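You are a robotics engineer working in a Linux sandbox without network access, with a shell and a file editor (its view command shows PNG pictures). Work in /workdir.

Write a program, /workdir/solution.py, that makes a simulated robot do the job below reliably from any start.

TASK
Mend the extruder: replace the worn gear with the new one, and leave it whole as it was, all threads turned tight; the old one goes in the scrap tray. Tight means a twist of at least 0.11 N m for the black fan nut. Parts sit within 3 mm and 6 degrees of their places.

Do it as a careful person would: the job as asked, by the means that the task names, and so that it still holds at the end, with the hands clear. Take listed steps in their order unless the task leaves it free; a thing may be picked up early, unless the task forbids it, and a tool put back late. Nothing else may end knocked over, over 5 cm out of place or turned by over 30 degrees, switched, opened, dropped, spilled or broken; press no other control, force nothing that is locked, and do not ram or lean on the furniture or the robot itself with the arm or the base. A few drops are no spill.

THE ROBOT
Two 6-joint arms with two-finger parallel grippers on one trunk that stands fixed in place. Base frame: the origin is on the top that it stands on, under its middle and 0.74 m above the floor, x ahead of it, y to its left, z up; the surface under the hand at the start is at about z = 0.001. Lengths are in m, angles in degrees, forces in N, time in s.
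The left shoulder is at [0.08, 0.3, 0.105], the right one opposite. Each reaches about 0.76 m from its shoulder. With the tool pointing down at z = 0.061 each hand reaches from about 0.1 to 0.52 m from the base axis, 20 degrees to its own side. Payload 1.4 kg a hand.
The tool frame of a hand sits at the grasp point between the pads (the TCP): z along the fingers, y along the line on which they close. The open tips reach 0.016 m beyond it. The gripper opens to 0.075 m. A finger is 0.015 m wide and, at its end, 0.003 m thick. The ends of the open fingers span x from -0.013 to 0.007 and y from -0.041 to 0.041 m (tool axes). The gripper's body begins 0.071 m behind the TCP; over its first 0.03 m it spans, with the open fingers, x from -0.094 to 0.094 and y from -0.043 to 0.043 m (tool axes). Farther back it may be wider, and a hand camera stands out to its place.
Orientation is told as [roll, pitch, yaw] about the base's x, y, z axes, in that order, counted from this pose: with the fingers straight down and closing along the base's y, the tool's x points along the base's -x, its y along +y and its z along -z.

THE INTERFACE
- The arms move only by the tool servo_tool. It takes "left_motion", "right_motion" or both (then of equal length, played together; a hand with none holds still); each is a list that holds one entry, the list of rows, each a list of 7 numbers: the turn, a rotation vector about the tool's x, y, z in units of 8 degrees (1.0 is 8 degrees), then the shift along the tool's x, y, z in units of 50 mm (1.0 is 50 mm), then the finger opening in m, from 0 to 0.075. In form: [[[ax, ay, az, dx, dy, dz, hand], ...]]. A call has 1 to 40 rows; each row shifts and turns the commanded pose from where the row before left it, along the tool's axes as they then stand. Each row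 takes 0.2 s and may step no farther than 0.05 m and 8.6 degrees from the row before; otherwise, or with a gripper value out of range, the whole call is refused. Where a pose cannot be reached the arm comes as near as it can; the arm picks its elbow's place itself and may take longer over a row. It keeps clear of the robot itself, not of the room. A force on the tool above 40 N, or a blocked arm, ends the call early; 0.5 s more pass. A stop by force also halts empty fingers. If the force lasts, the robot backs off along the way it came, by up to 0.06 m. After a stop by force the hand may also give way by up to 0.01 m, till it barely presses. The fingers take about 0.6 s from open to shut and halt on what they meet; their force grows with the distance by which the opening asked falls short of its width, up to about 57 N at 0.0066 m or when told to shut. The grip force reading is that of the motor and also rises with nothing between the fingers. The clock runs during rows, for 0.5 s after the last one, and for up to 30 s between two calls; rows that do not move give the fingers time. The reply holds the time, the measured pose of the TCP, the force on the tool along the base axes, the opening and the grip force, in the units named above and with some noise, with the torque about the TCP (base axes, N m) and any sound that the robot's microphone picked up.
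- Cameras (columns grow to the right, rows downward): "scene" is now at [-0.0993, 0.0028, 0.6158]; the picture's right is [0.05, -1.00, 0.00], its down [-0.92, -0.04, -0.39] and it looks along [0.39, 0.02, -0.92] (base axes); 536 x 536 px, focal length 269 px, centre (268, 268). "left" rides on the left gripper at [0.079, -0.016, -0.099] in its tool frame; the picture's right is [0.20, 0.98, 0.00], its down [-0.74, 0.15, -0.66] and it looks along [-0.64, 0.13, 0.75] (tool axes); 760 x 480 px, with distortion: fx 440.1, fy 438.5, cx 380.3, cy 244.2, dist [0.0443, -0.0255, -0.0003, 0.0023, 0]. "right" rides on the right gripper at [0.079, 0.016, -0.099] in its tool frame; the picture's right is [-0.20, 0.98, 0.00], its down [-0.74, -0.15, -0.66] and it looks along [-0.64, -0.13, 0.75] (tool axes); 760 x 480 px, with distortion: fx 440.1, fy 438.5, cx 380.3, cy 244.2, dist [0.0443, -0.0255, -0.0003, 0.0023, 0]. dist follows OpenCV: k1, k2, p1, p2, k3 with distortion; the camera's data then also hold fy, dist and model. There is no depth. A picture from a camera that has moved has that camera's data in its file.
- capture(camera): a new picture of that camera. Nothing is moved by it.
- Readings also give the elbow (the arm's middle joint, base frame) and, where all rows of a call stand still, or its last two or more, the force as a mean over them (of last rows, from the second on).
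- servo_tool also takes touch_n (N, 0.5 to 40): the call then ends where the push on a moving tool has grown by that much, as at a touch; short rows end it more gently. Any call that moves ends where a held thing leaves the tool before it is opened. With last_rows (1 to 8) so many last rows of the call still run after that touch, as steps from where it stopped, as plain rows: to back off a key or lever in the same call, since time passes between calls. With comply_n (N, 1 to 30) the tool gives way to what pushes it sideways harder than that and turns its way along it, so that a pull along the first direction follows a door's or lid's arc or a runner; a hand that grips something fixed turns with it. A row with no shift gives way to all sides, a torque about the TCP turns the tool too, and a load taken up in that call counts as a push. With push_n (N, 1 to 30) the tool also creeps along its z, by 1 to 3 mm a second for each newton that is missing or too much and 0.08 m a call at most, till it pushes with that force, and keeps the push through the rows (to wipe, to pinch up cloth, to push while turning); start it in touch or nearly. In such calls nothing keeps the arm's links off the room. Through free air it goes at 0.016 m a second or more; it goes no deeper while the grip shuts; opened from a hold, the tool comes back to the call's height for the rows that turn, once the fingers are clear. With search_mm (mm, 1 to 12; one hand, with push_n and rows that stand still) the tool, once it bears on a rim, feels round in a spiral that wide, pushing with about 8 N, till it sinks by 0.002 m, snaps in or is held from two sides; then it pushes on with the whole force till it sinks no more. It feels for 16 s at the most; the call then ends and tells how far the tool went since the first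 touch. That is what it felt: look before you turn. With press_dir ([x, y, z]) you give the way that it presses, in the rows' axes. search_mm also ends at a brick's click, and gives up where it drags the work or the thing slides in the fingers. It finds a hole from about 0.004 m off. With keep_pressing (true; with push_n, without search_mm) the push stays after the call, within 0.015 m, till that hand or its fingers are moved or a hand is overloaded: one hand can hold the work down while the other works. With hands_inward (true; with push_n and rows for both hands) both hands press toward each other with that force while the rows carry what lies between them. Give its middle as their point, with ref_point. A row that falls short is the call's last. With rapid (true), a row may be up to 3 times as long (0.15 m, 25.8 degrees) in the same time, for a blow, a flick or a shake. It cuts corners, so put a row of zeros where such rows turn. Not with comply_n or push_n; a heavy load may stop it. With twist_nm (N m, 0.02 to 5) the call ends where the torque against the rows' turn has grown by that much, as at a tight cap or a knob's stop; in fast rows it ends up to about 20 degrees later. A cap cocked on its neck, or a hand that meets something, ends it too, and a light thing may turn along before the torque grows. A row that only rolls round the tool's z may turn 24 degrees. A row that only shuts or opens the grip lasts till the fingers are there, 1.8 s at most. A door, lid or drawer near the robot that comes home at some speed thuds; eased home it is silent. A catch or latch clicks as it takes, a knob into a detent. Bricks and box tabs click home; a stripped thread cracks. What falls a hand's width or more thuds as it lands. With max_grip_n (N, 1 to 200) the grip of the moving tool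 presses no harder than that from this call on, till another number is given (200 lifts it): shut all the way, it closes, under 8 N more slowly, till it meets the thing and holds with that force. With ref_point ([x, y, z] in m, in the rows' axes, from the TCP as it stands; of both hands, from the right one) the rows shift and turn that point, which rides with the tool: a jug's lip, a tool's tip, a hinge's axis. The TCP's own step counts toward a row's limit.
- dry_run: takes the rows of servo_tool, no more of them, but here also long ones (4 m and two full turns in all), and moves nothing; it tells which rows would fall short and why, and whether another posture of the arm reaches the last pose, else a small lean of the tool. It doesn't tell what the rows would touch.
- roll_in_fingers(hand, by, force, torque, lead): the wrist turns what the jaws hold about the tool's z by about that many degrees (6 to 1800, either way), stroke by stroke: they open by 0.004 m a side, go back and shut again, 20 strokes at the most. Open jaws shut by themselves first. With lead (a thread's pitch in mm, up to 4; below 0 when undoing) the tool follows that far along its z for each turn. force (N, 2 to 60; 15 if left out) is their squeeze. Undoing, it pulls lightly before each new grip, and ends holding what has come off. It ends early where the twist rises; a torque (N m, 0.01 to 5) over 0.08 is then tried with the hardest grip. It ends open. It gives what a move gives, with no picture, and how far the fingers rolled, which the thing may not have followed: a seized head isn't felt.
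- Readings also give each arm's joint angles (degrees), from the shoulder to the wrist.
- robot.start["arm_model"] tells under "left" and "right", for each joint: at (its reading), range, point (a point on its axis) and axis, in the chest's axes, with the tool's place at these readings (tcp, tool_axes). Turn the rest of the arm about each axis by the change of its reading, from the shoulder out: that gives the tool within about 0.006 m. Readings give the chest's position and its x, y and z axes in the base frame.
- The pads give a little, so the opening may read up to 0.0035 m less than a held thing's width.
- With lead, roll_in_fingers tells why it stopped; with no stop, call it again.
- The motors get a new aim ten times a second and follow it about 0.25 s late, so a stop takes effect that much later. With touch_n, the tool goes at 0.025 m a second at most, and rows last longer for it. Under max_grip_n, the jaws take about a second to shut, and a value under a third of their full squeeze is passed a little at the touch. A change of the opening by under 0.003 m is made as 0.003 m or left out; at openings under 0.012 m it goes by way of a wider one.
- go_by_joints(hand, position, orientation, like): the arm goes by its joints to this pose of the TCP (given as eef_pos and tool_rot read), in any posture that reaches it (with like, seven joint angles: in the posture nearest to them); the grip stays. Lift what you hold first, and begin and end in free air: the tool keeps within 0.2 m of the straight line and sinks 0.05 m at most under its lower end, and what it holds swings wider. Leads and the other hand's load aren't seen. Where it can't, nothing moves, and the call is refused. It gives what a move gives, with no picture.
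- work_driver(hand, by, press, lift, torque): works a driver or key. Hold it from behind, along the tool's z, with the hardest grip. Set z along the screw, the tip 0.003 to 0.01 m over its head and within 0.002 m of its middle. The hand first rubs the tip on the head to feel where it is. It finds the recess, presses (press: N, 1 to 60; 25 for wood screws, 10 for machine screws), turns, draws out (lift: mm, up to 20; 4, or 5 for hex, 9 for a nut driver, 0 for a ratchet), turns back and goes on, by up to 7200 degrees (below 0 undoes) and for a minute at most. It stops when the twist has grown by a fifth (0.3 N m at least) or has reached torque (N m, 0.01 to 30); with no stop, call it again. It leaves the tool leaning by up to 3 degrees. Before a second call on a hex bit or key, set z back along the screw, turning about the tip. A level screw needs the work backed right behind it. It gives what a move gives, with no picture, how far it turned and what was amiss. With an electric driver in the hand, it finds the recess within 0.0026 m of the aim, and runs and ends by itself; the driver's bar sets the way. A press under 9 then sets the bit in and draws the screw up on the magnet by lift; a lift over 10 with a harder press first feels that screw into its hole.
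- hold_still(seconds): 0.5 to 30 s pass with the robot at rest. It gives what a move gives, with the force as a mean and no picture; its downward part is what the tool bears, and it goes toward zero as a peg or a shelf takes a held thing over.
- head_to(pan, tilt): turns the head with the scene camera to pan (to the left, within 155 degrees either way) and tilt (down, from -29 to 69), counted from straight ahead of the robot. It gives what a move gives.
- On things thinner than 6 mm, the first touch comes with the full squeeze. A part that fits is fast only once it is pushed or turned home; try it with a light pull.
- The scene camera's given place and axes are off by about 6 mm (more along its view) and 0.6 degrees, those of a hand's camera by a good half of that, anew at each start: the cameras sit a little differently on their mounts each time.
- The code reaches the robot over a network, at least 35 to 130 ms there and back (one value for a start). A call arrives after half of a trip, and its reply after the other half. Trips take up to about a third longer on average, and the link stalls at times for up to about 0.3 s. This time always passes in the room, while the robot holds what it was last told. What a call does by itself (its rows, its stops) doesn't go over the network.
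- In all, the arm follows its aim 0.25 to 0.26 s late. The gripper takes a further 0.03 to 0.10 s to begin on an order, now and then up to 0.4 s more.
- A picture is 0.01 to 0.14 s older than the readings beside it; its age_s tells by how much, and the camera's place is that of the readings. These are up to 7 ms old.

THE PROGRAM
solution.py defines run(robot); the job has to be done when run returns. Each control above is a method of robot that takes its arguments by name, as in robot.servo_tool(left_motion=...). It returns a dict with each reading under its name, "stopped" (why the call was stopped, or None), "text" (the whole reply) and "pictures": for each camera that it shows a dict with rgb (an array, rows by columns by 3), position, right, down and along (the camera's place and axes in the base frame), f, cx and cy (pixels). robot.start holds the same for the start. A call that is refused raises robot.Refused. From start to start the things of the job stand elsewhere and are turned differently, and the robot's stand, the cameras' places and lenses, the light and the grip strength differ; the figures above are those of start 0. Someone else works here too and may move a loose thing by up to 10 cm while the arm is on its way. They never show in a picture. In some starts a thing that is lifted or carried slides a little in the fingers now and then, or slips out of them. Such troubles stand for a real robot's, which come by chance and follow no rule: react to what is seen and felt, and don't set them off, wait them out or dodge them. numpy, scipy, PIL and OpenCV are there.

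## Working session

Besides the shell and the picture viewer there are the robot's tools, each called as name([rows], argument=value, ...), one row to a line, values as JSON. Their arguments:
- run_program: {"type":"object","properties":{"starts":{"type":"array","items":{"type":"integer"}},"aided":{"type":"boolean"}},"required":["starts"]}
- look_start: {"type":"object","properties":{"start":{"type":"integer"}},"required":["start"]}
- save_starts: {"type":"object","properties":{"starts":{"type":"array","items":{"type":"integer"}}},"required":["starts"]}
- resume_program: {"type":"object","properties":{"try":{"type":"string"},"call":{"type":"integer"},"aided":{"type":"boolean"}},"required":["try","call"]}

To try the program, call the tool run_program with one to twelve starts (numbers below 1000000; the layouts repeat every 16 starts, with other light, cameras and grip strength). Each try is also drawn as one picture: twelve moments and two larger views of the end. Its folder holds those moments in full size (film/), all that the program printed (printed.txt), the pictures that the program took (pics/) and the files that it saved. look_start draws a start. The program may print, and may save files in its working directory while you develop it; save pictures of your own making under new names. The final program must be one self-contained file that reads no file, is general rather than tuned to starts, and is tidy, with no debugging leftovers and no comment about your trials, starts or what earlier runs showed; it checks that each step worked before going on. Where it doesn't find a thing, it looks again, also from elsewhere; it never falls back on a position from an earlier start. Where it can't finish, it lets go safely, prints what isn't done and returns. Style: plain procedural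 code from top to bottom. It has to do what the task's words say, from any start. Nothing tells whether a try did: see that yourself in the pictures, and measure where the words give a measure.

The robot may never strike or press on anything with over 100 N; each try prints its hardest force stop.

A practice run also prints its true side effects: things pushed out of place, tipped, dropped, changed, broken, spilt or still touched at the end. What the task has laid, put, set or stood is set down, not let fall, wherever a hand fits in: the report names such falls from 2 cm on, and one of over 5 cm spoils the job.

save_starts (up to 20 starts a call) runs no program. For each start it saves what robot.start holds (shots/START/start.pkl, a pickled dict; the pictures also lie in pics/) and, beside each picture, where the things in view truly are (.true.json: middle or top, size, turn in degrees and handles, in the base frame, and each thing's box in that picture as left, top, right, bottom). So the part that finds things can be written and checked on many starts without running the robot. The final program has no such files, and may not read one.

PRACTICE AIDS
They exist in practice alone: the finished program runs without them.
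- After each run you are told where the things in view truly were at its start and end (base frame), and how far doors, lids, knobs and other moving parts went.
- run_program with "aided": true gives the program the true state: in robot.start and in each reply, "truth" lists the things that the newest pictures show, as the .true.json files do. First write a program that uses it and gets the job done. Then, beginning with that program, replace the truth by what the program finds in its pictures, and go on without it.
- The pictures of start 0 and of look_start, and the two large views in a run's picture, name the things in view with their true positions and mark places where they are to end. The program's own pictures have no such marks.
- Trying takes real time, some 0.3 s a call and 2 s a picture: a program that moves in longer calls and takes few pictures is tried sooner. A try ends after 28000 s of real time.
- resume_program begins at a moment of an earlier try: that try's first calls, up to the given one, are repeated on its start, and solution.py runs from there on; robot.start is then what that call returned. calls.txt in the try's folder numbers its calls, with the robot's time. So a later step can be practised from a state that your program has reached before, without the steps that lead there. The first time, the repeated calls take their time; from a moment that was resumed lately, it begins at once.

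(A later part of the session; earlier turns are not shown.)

run_program(starts=[7,4], aided=true)

```text
start 7: the program ran to its end; ended at 760 s after 434 calls; force stops 0; side effects: none; picture: runs/010_start7/film.png
truly, at the start (base frame, m): new gear middle [0.142, 0.067, 0.007], turned -25.0 degrees; extruder cover middle [0.305, 0.167, 0.082], turned -90.0 degrees; heat sink middle [0.305, 0.168, 0.091], turned -90.0 degrees; cooling fan middle [0.305, 0.168, 0.102], turned -90.0 degrees; fan guard middle [0.305, 0.168, 0.11], turned -90.0 degrees; black fan nut middle [0.321, 0.151, 0.119], turned -90.0 degrees; black fan nut middle [0.289, 0.184, 0.119], turned -90.0 degrees; scrap tray top [0.211, -0.078, 0.006], turned 84.0 degrees; stepper driver middle [0.37, -0.192, 0.014], turned -90.0 degrees; stepper driver middle [0.43, -0.192, 0.014], turned -90.0 degrees; plug-in relay middle [0.305, -0.193, 0.017], turned -90.0 degrees; stepper driver middle [0.37, -0.137, 0.014], turned -90.0 degrees; stepper driver middle [0.43, -0.137, 0.014], turned -90.0 degrees; plug-in relay middle [0.305, -0.138, 0.017], turned -90.0 degrees; processor module middle [0.22, -0.277, 0.009], turned -90.0 degrees; leaflet middle [0.619, -0.352, 0.133], turned -90.0 degrees
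truly, at the end (base frame, m): new gear middle [0.305, 0.168, 0.062], turned -9.0 degrees; shaft bearing middle [0.297, 0.203, 0.015], turned -4.0 degrees; extruder cover middle [0.416, 0.277, 0.006], turned -94.0 degrees; heat sink middle [0.356, 0.347, 0.008], turned -82.0 degrees; cooling fan middle [0.295, 0.297, 0.007], turned -92.0 degrees; fan guard middle [0.297, 0.039, 0.005], turned -114.0 degrees; black fan nut middle [0.237, 0.05, 0.008], turned -68.0 degrees; black fan nut middle [0.356, 0.285, 0.008], turned -12.0 degrees; worn gear middle [0.215, -0.071, 0.013], turned -103.0 degrees; scrap tray top [0.211, -0.078, 0.006], turned 84.0 degrees; yellow fuse middle [0.28, -0.528, 0.017], turned -90.0 degrees; terminal block middle [0.335, -0.527, 0.018], turned -90.0 degrees; terminal block middle [0.387, -0.527, 0.018], turned -90.0 degrees; menu knob middle [0.22, -0.442, 0.01], turned -90.0 degrees; folded teal t-shirt middle [0.215, 0.709, 0.031], turned -89.0 degrees; terminal block middle [0.439, -0.527, 0.018], turned -90.0 degrees
ing 0.941 [ 0.26 -0.19 -0.43] [-0.31 -0.32 -0.  ] at [ -0.04  -0.14 133.83] tilt 0.732
[395 703]      truth shaft bearing [  0.21   5.   136.  ] -88.0 2
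[399 707] sight 0.802 [-0.01 -0.05 -0.06] [ 0.07 -0.02 -0.04]
[399 707] hold bearing 0.8 [-0.19  0.14  0.31] [0.24 0.28 0.  ] at [ 0.64  1.01 90.09] tilt 0.222
[399 707]      truth shaft bearing [ 1.21  6.   92.  ] -88.0 3
[405 715] at mouth tip [-0.67  0.36 87.7 ] yaw -50.1 F [-0.9  1.  -0.1] Mz 0.0 g 0.015 25.8 
[406 716] lower 2.7 tip [-0.87  0.56 82.  ] yaw -49.7 F [ 0.4  0.6 -0.9] Mz -0.01 g 0.015 25.6 stopped in row 3 (left hand): the force on the tool changed by as much as was asked; the c
[407 717] lower 2.8 tip [-0.98  0.57 82.11] yaw -49.7 F [-0.2 -0.1 -0.4] Mz 0.02 g 0.015 25.7 stopped in row 1 (left hand): the force on the tool changed by as much as was asked; the c
[408 718] lower 11.9 tip [-1.18  0.67 82.21] yaw -49.7 F [-1.   0.3 -0.7] Mz 0.02 g 0.015 25.7 stopped in row 2 (left hand): the force on the tool changed by as much as was asked; the c
[412 723] sight 0.854 [0.27 0.56 0.12] [-0.09 -0.09  0.11]
[412 723]      truth shaft bearing [-6.79 40.   11.  ] -4.0 0
[414 725] sight 0.796 [-1.   -0.5   0.27] [ 0.18  0.14 -0.29]
[414 725]      truth shaft bearing [-6.79 40.   11.  ] -4.0 0
[416 728] sight 0.789 [ 0.25 -0.24 -0.21] [-0.17 -0.   -0.02]
[416 728]      truth shaft bearing [-6.79 40.   11.  ] -4.0 0
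[418 733] sight 0.836 [ 0.29  1.16 -0.02] [ 0.21 -0.14  0.13]
the bearing is not on the extruder; trying again
[418 733] MISHAP the bearing is not on the extruder
[422 736] sight 0.804 [-0.08 -0.86 -0.26] [-0.04  0.07 -0.06]
[424 739] sight 0.794 [-0.42  0.07  0.91] [-0.06  0.07 -0.03]
[424 739]      truth shaft bearing [-6.79 40.   11.  ] -4.0 0
[426 742] sight 0.747 [-0.01  0.06 -0.65] [-0.11 -0.06 -0.01]
[426 742]      truth shaft bearing [-6.79 40.   11.  ] -4.0 0
[428 747] sight 0.807 [0.49 0.93 0.02] [ 0.14 -0.06  0.07]
[430 750]       colour [ 64.43  82.5  129.28] [102.66  90.42  67.18]
[430 750]    spot bearing [-4.82 32.57  1.13] 0.0 0.798 False True
[430 750]       colour [ 64.43  82.5  129.28] [102.66  90.42  67.18]
[430 750]       colour [45.29 40.58 30.91] [57.65 53.79 47.04]
[430 750]    spot bearing [26.35 13.77  1.09] 0.0 0.538 False False
[430 750]      truth shaft bearing [-6.79 40.   11.  ] -4.0 0
Stopped: the fingers cannot get at the bearing. Not done: bearing to seat, cover to seat, heat sink to seat, fan to seat, fan guard to seat, far nut to seat, near nut to seat

start 4: the program ran to its end; ended at 1250 s after 638 calls; force stops 0; side effects: none; picture: runs/010_start4/film.png
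truly, at the start (base frame, m): cooling fan middle [0.305, -0.032, 0.102], turned -90.0 degrees; fan guard middle [0.305, -0.032, 0.11], turned -90.0 degrees; scrap tray top [0.349, -0.234, 0.006], turned 90.0 degrees; stepper driver middle [0.37, -0.337, 0.014], turned -90.0 degrees; stepper driver middle [0.43, -0.337, 0.014], turned -90.0 degrees; scrap tray middle [0.349, -0.234, 0.013], turned 90.0 degrees; plug-in relay middle [0.305, -0.338, 0.017], turned -90.0 degrees; stepper driver middle [0.37, -0.392, 0.014], turned -90.0 degrees; stepper driver middle [0.43, -0.392, 0.014], turned -90.0 degrees; plug-in relay middle [0.305, -0.393, 0.017], turned -90.0 degrees; folded teal t-shirt middle [0.215, 0.509, 0.031], turned -89.0 degrees; folded teal t-shirt middle [0.218, 0.513, 0.01], turned -91.0 degrees; leaflet middle [0.592, -0.036, 0.133], turned -86.0 degrees; leaflet middle [0.619, -0.552, 0.133], turned -90.0 degrees; display module middle [0.22, -0.567, 0.01], turned -90.0 degrees; menu knob middle [0.22, -0.642, 0.01], turned -90.0 degrees
truly, at the end (base frame, m): extruder cover middle [0.225, 0.062, 0.006], turned -24.0 degrees; heat sink middle [0.407, -0.125, 0.008], turned -63.0 degrees; cooling fan middle [0.223, -0.126, 0.007], turned -44.0 degrees; fan guard middle [0.136, -0.016, 0.003], turned -15.0 degrees; scrap tray top [0.349, -0.234, 0.006], turned 90.0 degrees; folded teal t-shirt middle [0.215, 0.509, 0.031], turned -89.0 degrees; folded teal t-shirt middle [0.218, 0.513, 0.01], turned -91.0 degrees; display module middle [0.22, -0.567, 0.01], turned -90.0 degrees; processor module middle [0.22, -0.477, 0.009], turned -90.0 degrees; menu knob middle [0.22, -0.642, 0.01], turned -90.0 degrees; plug-in relay middle [0.305,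 -0.393, 0.017], turned -90.0 degrees; yellow fuse middle [0.28, -0.728, 0.017], turned -90.0 degrees; stepper driver middle [0.37, -0.392, 0.014], turned -90.0 degrees; red fuse middle [0.235, -0.728, 0.017], turned -90.0 degrees; terminal block middle [0.335, -0.727, 0.018], turned -90.0 degrees; terminal block middle [0.387, -0.727, 0.018], turned -90.0 degrees
5 50.79 43.43] [91.87 95.1  73.1 ]
[534 940]    spot bearing [31.49 -9.13  1.01] 0.0 0.667 False False
[534 940]       colour [58.35 50.79 43.43] [91.87 95.1  73.1 ]
[534 940]      truth shaft bearing [ 38.09 160.94   5.  ] 72.0 90
[536 942]      truth shaft bearing [ 38.09 160.94   5.  ] 72.0 90
[538 946]       colour [189.44 169.79  98.09] [127.01  99.2   50.63]
[538 946]    spot bearing [-170.12   14.5     0.99] 0.0 0.512 True False
[538 946]       colour [178.96 160.02  87.76] [210.4  192.33 118.4 ]
[538 946]    spot bearing [-168.23   20.23    1.02] 0.0 0.56 True False
[540 950]      truth shaft bearing [ 38.09 160.94   5.  ] 72.0 90
[544 957]      truth shaft bearing [ 38.09 160.94   5.  ] 72.0 90
[548 968]      truth shaft bearing [ 38.09 160.94   5.  ] 72.0 90
[550 970]       colour [165.28 146.46  54.87] [166.41 148.63  69.34]
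[550 970]    spot bearing [-169.97   17.36    1.05] 0.0 0.56 True False
[552 973]      truth shaft bearing [ 38.09 160.94   5.  ] 72.0 90
[554 981]       colour [256.2  256.1  255.39] [33.33 27.91 21.35]
[554 981]    spot bearing [-83.55 -94.91   1.05] 0.0 0.524 True False
[556 989]      truth shaft bearing [ 38.09 160.94   5.  ] 72.0 90
[562 1004]      truth shaft bearing [ 38.09 160.94   5.  ] 72.0 90
[569 1027]      truth shaft bearing [ 38.09 160.94   5.  ] 72.0 90
[576 1056]      truth shaft bearing [ 38.09 160.94   5.  ] 72.0 90
[584 1084]       colour [25.18 19.03 13.25] [75.84 58.72 39.17]
[584 1084]    spot bearing [-16.39  17.91   0.98] 0.0 0.636 False False
[584 1084]      truth shaft bearing [ 38.09 160.94   5.  ] 72.0 90
[586 1089]      truth shaft bearing [ 38.09 160.94   5.  ] 72.0 90
[589 1094]      truth shaft bearing [ 38.09 160.94   5.  ] 72.0 90
[598 1108]      truth shaft bearing [ 38.09 160.94   5.  ] 72.0 90
[603 1120]      truth shaft bearing [ 38.09 160.94   5.  ] 72.0 90
[605 1122]      truth shaft bearing [ 38.09 160.94   5.  ] 72.0 90
[607 1126]      truth shaft bearing [ 38.09 160.94   5.  ] 72.0 90
[609 1133]      truth shaft bearing [ 38.09 160.94   5.  ] 72.0 90
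[611 1142]      truth shaft bearing [ 38.09 160.94   5.  ] 72.0 90
[617 1161]      truth shaft bearing [ 38.09 160.94   5.  ] 72.0 90
[623 1184]      truth shaft bearing [ 38.09 160.94   5.  ] 72.0 90
[629 1214]      truth shaft bearing [ 38.09 160.94   5.  ] 72.0 90
Stopped: the bearing is nowhere to be seen. Not done: bearing to seat, cover to seat, heat sink to seat, fan to seat, fan guard to seat, far nut to seat, near nut to seat
```

```bash
ls /workdir/runs
```

```text
002_start0
003_start0
004_start7
005_start7
006_start7
007_start7
008_start3
009_start6
010_start4
010_start7
```

```bash
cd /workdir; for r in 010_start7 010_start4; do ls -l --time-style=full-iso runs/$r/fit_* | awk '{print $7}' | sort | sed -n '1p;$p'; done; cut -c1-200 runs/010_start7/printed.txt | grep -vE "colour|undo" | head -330
```

```text
02:14:36.213096023
02:32:37.511004093
02:14:37.839446506
02:36:55.585069330
[4 9] board [0.3  0.16 0.  ] 0.125 0.875 [181.57 169.37  68.77]
[4 9] tray [ 0.21 -0.08  0.  ] 84.828 0.688 1.0
[4 9] tray [0.31 0.16 0.  ] 90.219 0.627 0.235
[4 9] tray [ 0.36  0.18 -0.  ] -1.38 0.262 0.211
[7 16] mount 0.919 [ 4.72 -0.21 -9.21] [-0.1  -0.37 -0.09]
[9 18] sight 0.711 [-3.72 -1.12 -1.7 ] [0.85 1.91 1.03]
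[11 21] sight 0.713 [ 0.42 -0.49  0.38] [-0.21  0.1   0.1 ]
[13 27] sight 0.831 [ 0.88  1.31 -0.29] [ 0.28 -0.2   0.13]
[15 31] sight 0.711 [ 1.13 -0.2  -0.4 ] [-0.03 -0.72  0.26]
[17 33] sight 0.736 [ 0.08 -0.98  0.19] [-0.08  0.43 -0.36]
[17 33] errors [-0.23  0.71 -0.41  1.41  0.05  1.1  -0.24  0.06  0.71] [ 1.52 -3.78  0.04  0.85 -0.19 -0.52] -0.089
[17 33] grasp new gear (-55, 0)
[17 33] grasp worn gear (-55, 0)
[17 33] grasp bearing (-50, 0)
[17 33] grasp cover (0, 0)
[17 33] grasp heat sink (0, 0)
[17 33] grasp fan (0, 0)
[17 33] grasp fan guard (0, 0)
[17 33] grasp far nut (np.float64(30.538742579361834), 0)
[17 33] grasp near nut (np.float64(30.538742579361834), 0)
[20 39]    spot new gear [-161.97 -100.78    0.83] 0.0 0.986 False True
[20 39]      truth new gear [-161.79  -96.      0.  ] -25.0 0
[20 39] DONE new gear table
[20 39] checkpoint 20
[23 43] sight 0.733 [-0.45  0.41  0.18] [0.06 0.14 0.2 ]
[23 43]    threaded near nut [-16.02  15.88 113.11] 0.566 0.75
[23 43]      truth black fan nut [ 17.21 -12.   113.  ] -90.0 0
[23 43]      truth black fan nut [-14.79  21.   113.  ] -90.0 0
[29 50] lower -0.2 tip [-15.96  16.34 116.77] yaw -89.2 F [ 1.5 -0.8  0.9] Mz -0.02 g 0.026 0.1 
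[29 50] round near nut tip [-15.96  16.34 116.77] yaw -89.2 F [ 1.5 -0.8  0.9] Mz -0.02 g 0.026 0.1 
[115 241] hold near nut 0.895 [ 0.1   0.25 -0.31] [ 0.55 -0.74  0.01] at [-15.35  15.79 132.38] tilt 1.268
[115 241]      truth black fan nut [ 17.21 -12.   113.  ] -90.0 0
[115 241]      truth black fan nut [-14.79  20.   133.  ] 22.0 1
[115 241] park at [ 50. 120.   1.] 85.662
[117 245] hold near nut 0.974 [-0.01  0.05 -0.09] [ 0.08  0.47 -0.  ] at [ 48.45 120.21  24.  ] tilt 0.441
[117 245]      truth black fan nut [ 17.21 -12.   113.  ] -90.0 0
[117 245]      truth black fan nut [ 52.21 123.    26.  ] -11.0 1
[119 248] lower 5.1 tip [ 49.   119.91   5.45] yaw -3.6 F [-1.2  0.2 -0.6] Mz 0.05 g 0.016 26.1 stopped in row 4 (left hand): the force on the tool changed by as much as was asked; the c
[120 249] lower 5.1 tip [ 48.9  119.82   5.45] yaw -3.6 F [2.  0.3 0.4] Mz 0.0 g 0.016 25.7 stopped in row 2 (left hand): the force on the tool changed by as much as was asked; the c
[123 252]    spot near nut [ 49.28 120.35   0.28] 0.0 0.735 False True
[123 252]      truth black fan nut [ 17.21 -12.   113.  ] -90.0 0
[123 252]      truth black fan nut [ 52.21 122.     2.  ] -12.0 0
[123 252] DONE near nut table
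[123 252] checkpoint 123
[126 259] sight 0.852 [-0.13 -0.11 -0.  ] [ 0.03  0.05 -0.14]
[126 259]    threaded far nut [ 16.07 -16.   113.05] 0.701 0.809
[126 259]      truth black fan nut [ 17.21 -12.   113.  ] -90.0 0
[126 259]      truth black fan nut [ 52.21 122.     2.  ] -12.0 0
[128 261] lower -1.2 tip [ 15.68 -15.63 115.76] yaw -89.2 F [ 0.5 -0.3  0.7] Mz -0.03 g 0.026 0.1 
[129 263] round far nut tip [ 16.3  -15.96 116.54] yaw -89.2 F [-0.4  0.8 -0.7] Mz 0.01 g 0.026 0.0 
[212 449] hold far nut 0.917 [ 0.49  0.4  -0.32] [ 0.04 -0.09  0.  ] at [ 16.11 -15.42 133.39] tilt 0.231
[212 449]      truth black fan nut [ 17.21 -11.   134.  ] 19.0 0
[212 449]      truth black fan nut [ 52.21 122.     2.  ] -12.0 0
[212 449] park at [ -70. -120.    1.] 33.064
[214 456] hold far nut 0.972 [ 0.18 -0.15 -0.2 ] [-0.5  -0.23  0.  ] at [ -69.11 -119.54   23.21] tilt 0.772
[214 456]      truth black fan nut [ -65.79 -113.     23.  ] -67.0 0
[214 456]      truth black fan nut [ 52.21 122.     2.  ] -12.0 0
[216 459] lower 7.2 tip [ -70.83 -119.03    6.43] yaw -56.0 F [ 0.3 -0.1  1.2] Mz 0.0 g 0.016 25.9 stopped in row 4 (left hand): the force on the tool changed by as much as was asked; the c
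[217 460] lower 7.1 tip [ -70.53 -118.74    6.33] yaw -55.9 F [-0.4 -1.1  1.5] Mz -0.06 g 0.016 25.4 stopped in row 2 (left hand): the force on the tool changed by as much as was asked; the c
[220 463]    spot far nut [ -69.44 -119.13    2.21] 0.0 0.853 False True
[220 463]      truth black fan nut [ -66.79 -113.      2.  ] -68.0 0
[220 463]      truth black fan nut [ 52.21 122.     2.  ] -12.0 0
[220 463] DONE far nut table
[220 463] checkpoint 220
[223 468] sight 0.603 [0.95 0.33 0.42] [-0.27  0.14 -0.08]
[223 468]    threaded fan guard [ -0.14   0.02 107.38] 0.395 0.949
[223 468]      truth fan guard [  1.21   4.   107.  ] -90.0 0
[227 474] lower 0.2 tip [  0.78  -0.07 108.69] yaw 0.5 F [ 0.4 -0.4  1. ] Mz 0.01 g 0.055 0.1 
[228 475] round fan guard tip [ -0.14  -0.02 108.73] yaw 0.1 F [-0.4 -0.1 -0.9] Mz 0.01 g 0.055 0.0 
[231 478] hold fan guard 0.918 [ 0.03  0.06 -0.07] [-0.13  0.22 -0.16] at [  0.4    0.03 132.97] tilt 0.27
[231 478]      truth fan guard [  1.21   4.   133.  ] -90.0 0
[231 478] park at [ -10. -130.    1.] -23.952
[233 482] hold fan guard 0.94 [ 0.21 -0.11 -3.83] [-1.1  -2.26 -0.  ] at [ -11.82 -129.93   18.72] tilt 2.151
[233 482]      truth fan guard [  -8.79 -124.     18.  ] -114.0 2
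[235 485] lower 7.8 tip [  -9.51 -130.49    7.72] yaw -23.7 F [-0.4  0.4  0.6] Mz -0.03 g 0.04 32.1 stopped in row 4 (left hand): the force on the tool changed by as much as was asked; the c
[236 486] lower 8.1 tip [  -9.41 -130.2     8.02] yaw -23.7 F [-0.6  0.5 -0.7] Mz 0.0 g 0.04 31.5 stopped in row 2 (left hand): the force on the tool changed by as much as was asked; the c
[239 489]    spot fan guard [  -9.3  -129.9     3.36] 66.105 0.986 False True
[239 489]      truth fan guard [  -6.79 -124.      2.  ] -114.0 0
[239 489] DONE fan guard table
[239 489] checkpoint 239
[242 493] sight 0.634 [-0.08 -0.94  0.49] [-0.03  0.15 -0.14]
[242 493]    threaded fan [ 0.18  0.03 97.31] 0.645 0.839
[242 493]      truth cooling fan [ 1.21  4.   97.  ] -90.0 0
[245 498] lower 0.6 tip [ -0.51   0.02 100.05] yaw -0.1 F [ 0.4 -0.3  0.1] Mz 0.01 g 0.055 0.0 
[246 499] round fan tip [ 0.34  0.13 98.7 ] yaw -0.1 F [ 1.3 -0.7  0.2] Mz 0.02 g 0.055 0.0 
[249 502] hold fan 0.862 [ 0.78  0.15 -0.41] [-0.02 -0.07  0.11] at [  0.85   0.62 131.6 ] tilt 0.262
[249 502]      truth cooling fan [  1.21   5.   132.  ] -90.0 0
[249 502] park at [-10. 130.   1.] -1.463
[251 507] hold fan 0.894 [ 0.43  0.07 -0.43] [ 0.04 -0.56  0.02] at [-11.35 130.09  24.17] tilt 0.601
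[251 507]      truth cooling fan [ -8.79 134.    26.  ] -92.0 0
[253 510] lower 5.3 tip [-11.26 129.73   2.87] yaw -1.9 F [-0.8 -0.4  0. ] Mz 0.0 g 0.04 25.9 stopped in row 4 (left hand): the force on the tool changed by as much as was asked; the c
[254 511] lower 5.3 tip [-11.26 129.63   2.87] yaw -1.9 F [ 0.4 -0.4  0.4] Mz 0.0 g 0.04 26.0 stopped in row 2 (left hand): the force on the tool changed by as much as was asked; the c
[257 513]    spot fan [-10.89 130.27   0.65] -1.904 0.89 False True
[257 513]      truth cooling fan [ -8.79 134.     2.  ] -92.0 0
[257 513] DONE fan table
[257 513] checkpoint 257
[260 518] sight 0.79 [ 0.72  1.22 -0.15] [0.05 0.13 0.27]
[260 518]    threaded heat sink [-0.35 -0.1  87.68] 1.666 0.972
[260 518]      truth heat sink [ 1.21  4.   86.5 ] -90.0 0
[264 524] lower -0.3 tip [-0.12 -0.32 90.34] yaw 0.1 F [ 1.  -0.8  0.5] Mz -0.02 g 0.055 0.0 
[264 524] round heat sink tip [-0.12 -0.32 90.34] yaw 0.1 F [ 1.  -0.8  0.5] Mz -0.02 g 0.055 0.0 
[267 528] hold heat sink 0.765 [ 0.07  0.09 -1.69] [-0.41  0.22  0.  ] at [  0.55  -0.15 130.02] tilt 0.444
[267 528]      truth heat sink [  1.21   4.   129.5 ] -90.0 0
[267 528] park at [ 50. 180.   1.] 8.268
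[269 533] hold heat sink 0.83 [ 0.09 -0.06 -0.04] [-0.24 -0.05 -0.16] at [ 49.78 178.68  23.64] tilt 0.328
[269 533]      truth heat sink [ 52.21 183.    24.5 ] -82.0 0
[271 536] lower 6.2 tip [ 49.64 179.66   5.7 ] yaw 8.5 F [0.1 0.3 0.5] Mz 0.02 g 0.04 31.5 stopped in row 4 (left hand): the force on the tool changed by as much as was asked; the c
[272 537] lower 6.2 tip [ 49.54 180.05   5.7 ] yaw 8.5 F [-0.3 -0.3  0.3] Mz 0.02 g 0.04 31.4 stopped in row 2 (left hand): the force on the tool changed by as much as was asked; the c
[275 540]    spot heat sink [ 49.28 180.34   1.68] 8.34 0.886 False True
[275 540]      truth heat sink [ 52.21 184.     2.5 ] -82.0 0
[275 540] DONE heat sink table
[275 540] checkpoint 275
[278 545] sight 0.902 [ 0.38 -0.16  0.24] [-0.05  0.07 -0.02]
[278 545]    threaded cover [ 0.29 -0.04 78.86] 1.021 0.973
[278 545]      truth extruder cover [ 1.21  4.   78.  ] -90.0 0
[283 552] lower 0.4 tip [-0.77  0.05 80.43] yaw 0.0 F [-0.7 -0.4  0.1] Mz 0.0 g 0.055 0.1 
[284 554] round cover tip [-0.22 -0.03 79.35] yaw 0.0 F [-0.9  1.1 -0.2] Mz -0.01 g 0.055 0.1 
[287 558] hold cover 0.848 [0.29 0.1  0.13] [-0.15  0.15  0.16] at [  1.38  -0.2  131.59] tilt 0.274
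[287 558]      truth extruder cover [  2.21   4.   131.  ] -90.0 0
[287 558] park at [110. 110.   1.] -4.165
[289 563] hold cover 0.75 [ 0.03 -0.03  0.14] [ 0.12 -0.14 -0.1 ] at [107.81 110.09  24.  ] tilt 0.373
[289 563]      truth extruder cover [110.21 114.    25.  ] -94.0 0
[291 566] lower 6.5 tip [110.21 110.1    2.81] yaw -4.2 F [-2.1 -1.2 -0.8] Mz 0.01 g 0.041 26.0 stopped in row 4 (left hand): the force on the tool changed by as much as was asked; the c
[292 566] lower 6.5 tip [110.21 110.1    2.81] yaw -4.2 F [-1.4  0.3  0.6] Mz -0.01 g 0.041 25.7 stopped in row 2 (left hand): the force on the tool changed by as much as was asked; the c
[295 569]    spot cover [110.3  110.67   1.8 ] 85.757 0.959 False True
[295 569]      truth extruder cover [112.21 114.     2.  ] -94.0 0
[295 569] DONE cover table
[295 569] checkpoint 295
[298 575] sight 0.827 [-1.43 -1.16 -0.73] [ 0.18 -0.49  0.04]
[298 575]    threaded bearing [-0.12  0.22 68.88] 0.798 0.809
[298 575]      truth shaft bearing [ 1.21  5.   69.  ] -90.0 0
[301 578] sight 0.769 [ 0.15  0.29 -0.08] [-0.03 -0.07  0.08]
[306 585] lower 1.0 tip [-0.07  0.39 71.99] yaw -49.7 F [-0.2 -0.4  0.6] Mz -0.01 g 0.022 0.0 
[308 587] round bearing tip [-0.3  -0.32 70.74] yaw -50.0 F [ 1.6 -0.5  0.3] Mz 0.02 g 0.022 0.0 
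[312 592] hold bearing 0.885 [ 0.64 -0.52 -1.47] [-1.49 -1.06  0.  ] at [  0.56  -0.43 131.55] tilt 1.973
[312 592]      truth shaft bearing [  1.21   5.   132.  ] -89.0 1
[312 592] park at [-90. -80.   1.] -4.698
[314 596] hold bearing 0.981 [ 0.52 -0.45 -0.83] [-0.73 -0.7  -0.01] at [-89.25 -79.71  23.51] tilt 1.058
[314 596]      truth shaft bearing [-88.79 -73.    24.  ] -94.0 2
[316 598] lower 6.1 tip [-90.64 -78.4    5.28] yaw -54.8 F [-0.4  0.9  0.4] Mz -0.02 g 0.015 27.0 stopped in row 4 (left hand): the force on the tool changed by as much as was asked; the c
[317 600] lower 6.1 tip [-90.64 -78.4    5.28] yaw -54.8 F [-0.2 -0.2  0.9] Mz 0.01 g 0.015 26.9 stopped in row 2 (left hand): the force on the tool changed by as much as was asked; the c
[320 602]    spot bearing [-90.08 -78.43   1.34] 0.0 0.869 False True
[320 602]      truth shaft bearing [-87.79 -72.     2.  ] -93.0 0
[320 602] DONE bearing table
[320 602] checkpoint 320
[323 607] sight 0.84 [-0.19 -0.68  0.09] [ 0.13  0.02 -0.17]
[323 607]    threaded worn gear [ 0.27 -0.09 54.99] 0.611 0.81
[323 607]      truth worn gear [ 1.21  5.   55.  ] -90.0 0
[325 609] sight 0.822 [0.8  0.74 0.09] [0.12 0.21 0.3 ]
[328 614] lower -0.5 tip [ 0.28  0.16 64.5 ] yaw -55.0 F [ 0.4 -0.4 -0.2] Mz 0.03 g 0.022 0.0 
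[328 614] round worn gear tip [ 0.28  0.16 64.5 ] yaw -55.0 F [ 0.4 -0.4 -0.2] Mz 0.03 g 0.022 0.0 
[332 619] hold worn gear 0.896 [ 0.51 -0.53 -0.93] [0.18 0.89 0.  ] at [  0.76  -0.17 132.46] tilt 0.675
[332 619]      truth worn gear [  2.21   5.   133.  ] -91.0 0
[334 623] tray [ 0.21 -0.08  0.  ] 84.678 0.492 1.0
[334 623] tray [ 0.24 -0.08  0.  ] 174.122 0.429 0.77
[334 623] tray [ 0.22 -0.11  0.  ] 174.771 0.514 1.0
[334 623] scrap at [ -84.19 -274.09    6.1 ] 0.0
[336 626] hold worn gear 0.875 [ 0.16 -0.17 -0.07] [-0.45 -0.28 -0.  ] at [ -82.41 -273.36   28.26] tilt 0.79
[336 626]      truth worn gear [ -79.79 -266.     25.  ] -105.0 1
[338 628] lower 11.5 tip [ -84.53 -272.72   21.7 ] yaw -68.9 F [-0.1 -0.5  0.1] Mz -0.02 g 0.016 25.7 stopped in row 2 (left hand): the force on the tool changed by as much as was asked; the c
[339 629] lower 11.1 tip [ -84.8  -272.79   21.31] yaw -69.0 F [-1.3  3.9 -0.4] Mz -0.04 g 0.016 32.4 stopped in row 2 (left hand): the force on the tool changed by as much as was asked; the c
something is in the way of the worn gear; trying again
[339 629] MISHAP something is in the way of the worn gear
[342 633] tray [ 0.21 -0.08  0.  ] 84.909 0.468 1.0
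[342 633] tray [ 0.23 -0.11  0.  ] 80.851 0.175 1.0
[342 633] tray [ 0.31 -0.12 -0.  ] 0.236 0.149 0.0
[342 633] scrap at [ -91.52 -240.94    8.16] 0.0
[344 635] hold worn gear 0.957 [ 0.16 -0.29 -0.18] [-0.92 -0.41 -0.  ] at [ -91.26 -241.6    31.39] tilt 1.358
[344 635]      truth worn gear [ -89.79 -235.     29.  ] -104.0 1
[346 638] lower 7.7 tip [ -92.17 -239.54   20.16] yaw -68.3 F [-1.2  2.  -0.8] Mz 0.0 g 0.016 32.0 stopped in row 4 (left hand): the force on the tool changed by as much as was asked; the c
[347 639] lower 6.1 tip [ -91.96 -239.58   18.64] yaw -68.0 F [0.2 1.8 0.1] Mz -0.03 g 0.016 32.0 stopped in row 2 (left hand): the force on the tool changed by as much as was asked; the c
[350 642]    spot worn gear [ -90.26 -240.18    8.1 ] 0.0 0.946 False True
[350 642]      truth worn gear [ -88.79 -234.      6.  ] -103.0 0
[350 642] DONE worn gear tray
[350 642] checkpoint 350
[353 646]    spot new gear [-163.78 -103.92    0.63] 0.0 0.932 False True
[353 646]      truth new gear [-161.79  -96.      0.  ] -25.0 0
[360 655] lower 0.7 tip [-163.55 -104.53    9.37] yaw -71.1 F [-0.1 -0.7  0.9] Mz -0.04 g 0.027 0.0 
[361 656] round new gear tip [-164.05 -103.71    8.29] yaw -71.1 F [0.7 0.  0. ] Mz 0.0 g 0.027 0.0 
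[364 659] hold new gear 0.978 [ 0.43 -0.52  0.43] [-0.21  0.04  0.  ] at [-162.67 -104.34   11.68] tilt 0.151
[364 659]      truth new gear [-160.79  -97.     11.  ] -25.0 0
[366 664] sight 0.768 [-0.71 -0.43 -0.11] [-0.19 -0.22 -0.14]
[366 664] hold new gear 0.844 [ 0.07 -0.2  -0.34] [-0.15  0.32 -0.  ] at [  0.     0.1  132.59] tilt 0.576
[366 664]      truth new gear [  0.21   5.   134.  ] -9.0 1
[370 668] sight 0.761 [ 0.52  0.61 -0.22] [0.11 0.09 0.25]
[370 668] hold new gear 0.864 [0.04 0.08 0.04] [ 0.13 -0.03  0.  ] at [ 0.88  1.27 90.46] tilt 0.24
[370 668]      truth new gear [ 1.21  7.   92.  ] -8.0 0
[376 676] at mouth tip [-1.05  0.52 90.72] yaw -54.9 F [ 0.2 -0.3 -1.3] Mz 0.01 g 0.016 31.2 
[377 676] lower 1.7 tip [-0.74  0.27 84.99] yaw -54.8 F [-0.6  1.   0.2] Mz -0.02 g 0.016 31.7 
[378 679] lower 1.9 tip [-0.44  0.5  62.18] yaw -54.6 F [-1.5  0.7  0.1] Mz 0.01 g 0.016 31.4 stopped in row 7 (left hand): the force on the tool changed by as much as was asked; the c
[379 680] lower 1.8 tip [-0.57  0.31 62.09] yaw -54.8 F [-0.1 -0.7  0.8] Mz -0.01 g 0.016 31.4 stopped in row 1 (left hand): the force on the tool changed by as much as was asked; the c
[383 685] sight 0.823 [ 0.04  0.12 -0.2 ] [-0.07 -0.16 -0.16]
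[383 685]    threaded new gear [ 0.22 -0.12 54.63] 0.673 0.879
[383 685]      truth new gear [ 1.21  5.   55.  ] -8.0 0
[383 685] DONE new gear seat
[383 685] checkpoint 383
[386 691]    spot bearing [-89.34 -78.71   1.48] 0.0 0.857 False True
[386 691]      truth shaft bearing [-87.79 -72.     2.  ] -93.0 0
[389 695] lower 0.5 tip [-89.38 -78.51   4.  ] yaw -54.1 F [ 1.2 -0.7  0.5] Mz 0.01 g 0.026 0.1 stopped in row 3 (left hand): the force on the tool changed by as much as was asked; the c
[390 696] lower 0.3 tip [-89.27 -78.54   3.78] yaw -54.5 F [-0.9  0.8  1.8] Mz 0.0 g 0.026 0.0 
[390 696] round bearing tip [-89.27 -78.54   3.78] yaw -54.5 F [-0.9  0.8  1.8] Mz 0.0 g 0.026 0.0 
[393 699] hold bearing 0.98 [ 0.68 -0.39 -0.93] [-1.64 -1.19 -0.  ] at [-88.66 -79.31  11.66] tilt 2.327
[393 699]      truth shaft bearing [-86.79 -72.    12.  ] -93.0 0
[395 703] sight 0.856 [-0.61 -0.72  0.57] [-0.05  0.03 -0.02]
[395 703] hold bearing 0.941 [ 0.26 -0.19 -0.43] [-0.31 -0.32 -0.  ] at [ -0.04  -0.14 133.83] tilt 0.732
[395 703]      truth shaft bearing [  0.21   5.   136.  ] -88.0 2
[399 707] sight 0.802 [-0.01 -0.05 -0.06] [ 0.07 -0.02 -0.04]
[399 707] hold bearing 0.8 [-0.19  0.14  0.31] [0.24 0.28 0.  ] at [ 0.64  1.01 90.09] tilt 0.222
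[399 707]      truth shaft bearing [ 1.21  6.   92.  ] -88.0 3
[405 715] at mouth tip [-0.67  0.36 87.7 ] yaw -50.1 F [-0.9  1.  -0.1] Mz 0.0 g 0.015 25.8 
[406 716] lower 2.7 tip [-0.87  0.56 82.  ] yaw -49.7 F [ 0.4  0.6 -0.9] Mz -0.01 g 0.015 25.6 stopped in row 3 (left hand): the force on the tool changed by as much as was asked; the c
[407 717] lower 2.8 tip [-0.98  0.57 82.11] yaw -49.7 F [-0.2 -0.1 -0.4] Mz 0.02 g 0.015 25.7 stopped in row 1 (left hand): the force on the tool changed by as much as was asked; the c
[408 718] lower 11.9 tip [-1.18  0.67 82.21] yaw -49.7 F [-1.   0.3 -0.7] Mz 0.02 g 0.015 25.7 stopped in row 2 (left hand): the force on the tool changed by as much as was asked; the c
[412 723] sight 0.854 [0.27 0.56 0.12] [-0.09 -0.09  0.11]
[412 723]      truth shaft bearing [-6.79 40.   11.  ] -4.0 0
[414 725] sight 0.796 [-1.   -0.5   0.27] [ 0.18  0.14 -0.29]
[414 725]      truth shaft bearing [-6.79 40.   11.  ] -4.0 0
[416 728] sight 0.789 [ 0.25 -0.24 -0.21] [-0.17 -0.   -0.02]
[416 728]      truth shaft bearing [-6.79 40.   11.  ] -4.0 0
[418 733] sight 0.836 [ 0.29  1.16 -0.02] [ 0.21 -0.14  0.13]
the bearing is not on the extruder; trying again
[418 733] MISHAP the bearing is not on the extruder
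[422 736] sight 0.804 [-0.08 -0.86 -0.26] [-0.04  0.07 -0.06]
[424 739] sight 0.794 [-0.42  0.07  0.91] [-0.06  0.07 -0.03]
[424 739]      truth shaft bearing [-6.79 40.   11.  ] -4.0 0
[426 742] sight 0.747 [-0.01  0.06 -0.65] [-0.11 -0.06 -0.01]
[426 742]      truth shaft bearing [-6.79 40.   11.  ] -4.0 0
[428 747] sight 0.807 [0.49 0.93 0.02] [ 0.14 -0.06  0.07]
[430 750]    spot bearing [-4.82 32.57  1.13] 0.0 0.798 False True
[430 750]    spot bearing [26.35 13.77  1.09] 0.0 0.538 False False
[430 750]      truth shaft bearing [-6.79 40.   11.  ] -4.0 0
Stopped: the fingers cannot get at the bearing. Not done: bearing to seat, cover to seat, heat sink to seat, fan to seat, fan guard to seat, far nut to seat, near nut to seat
```

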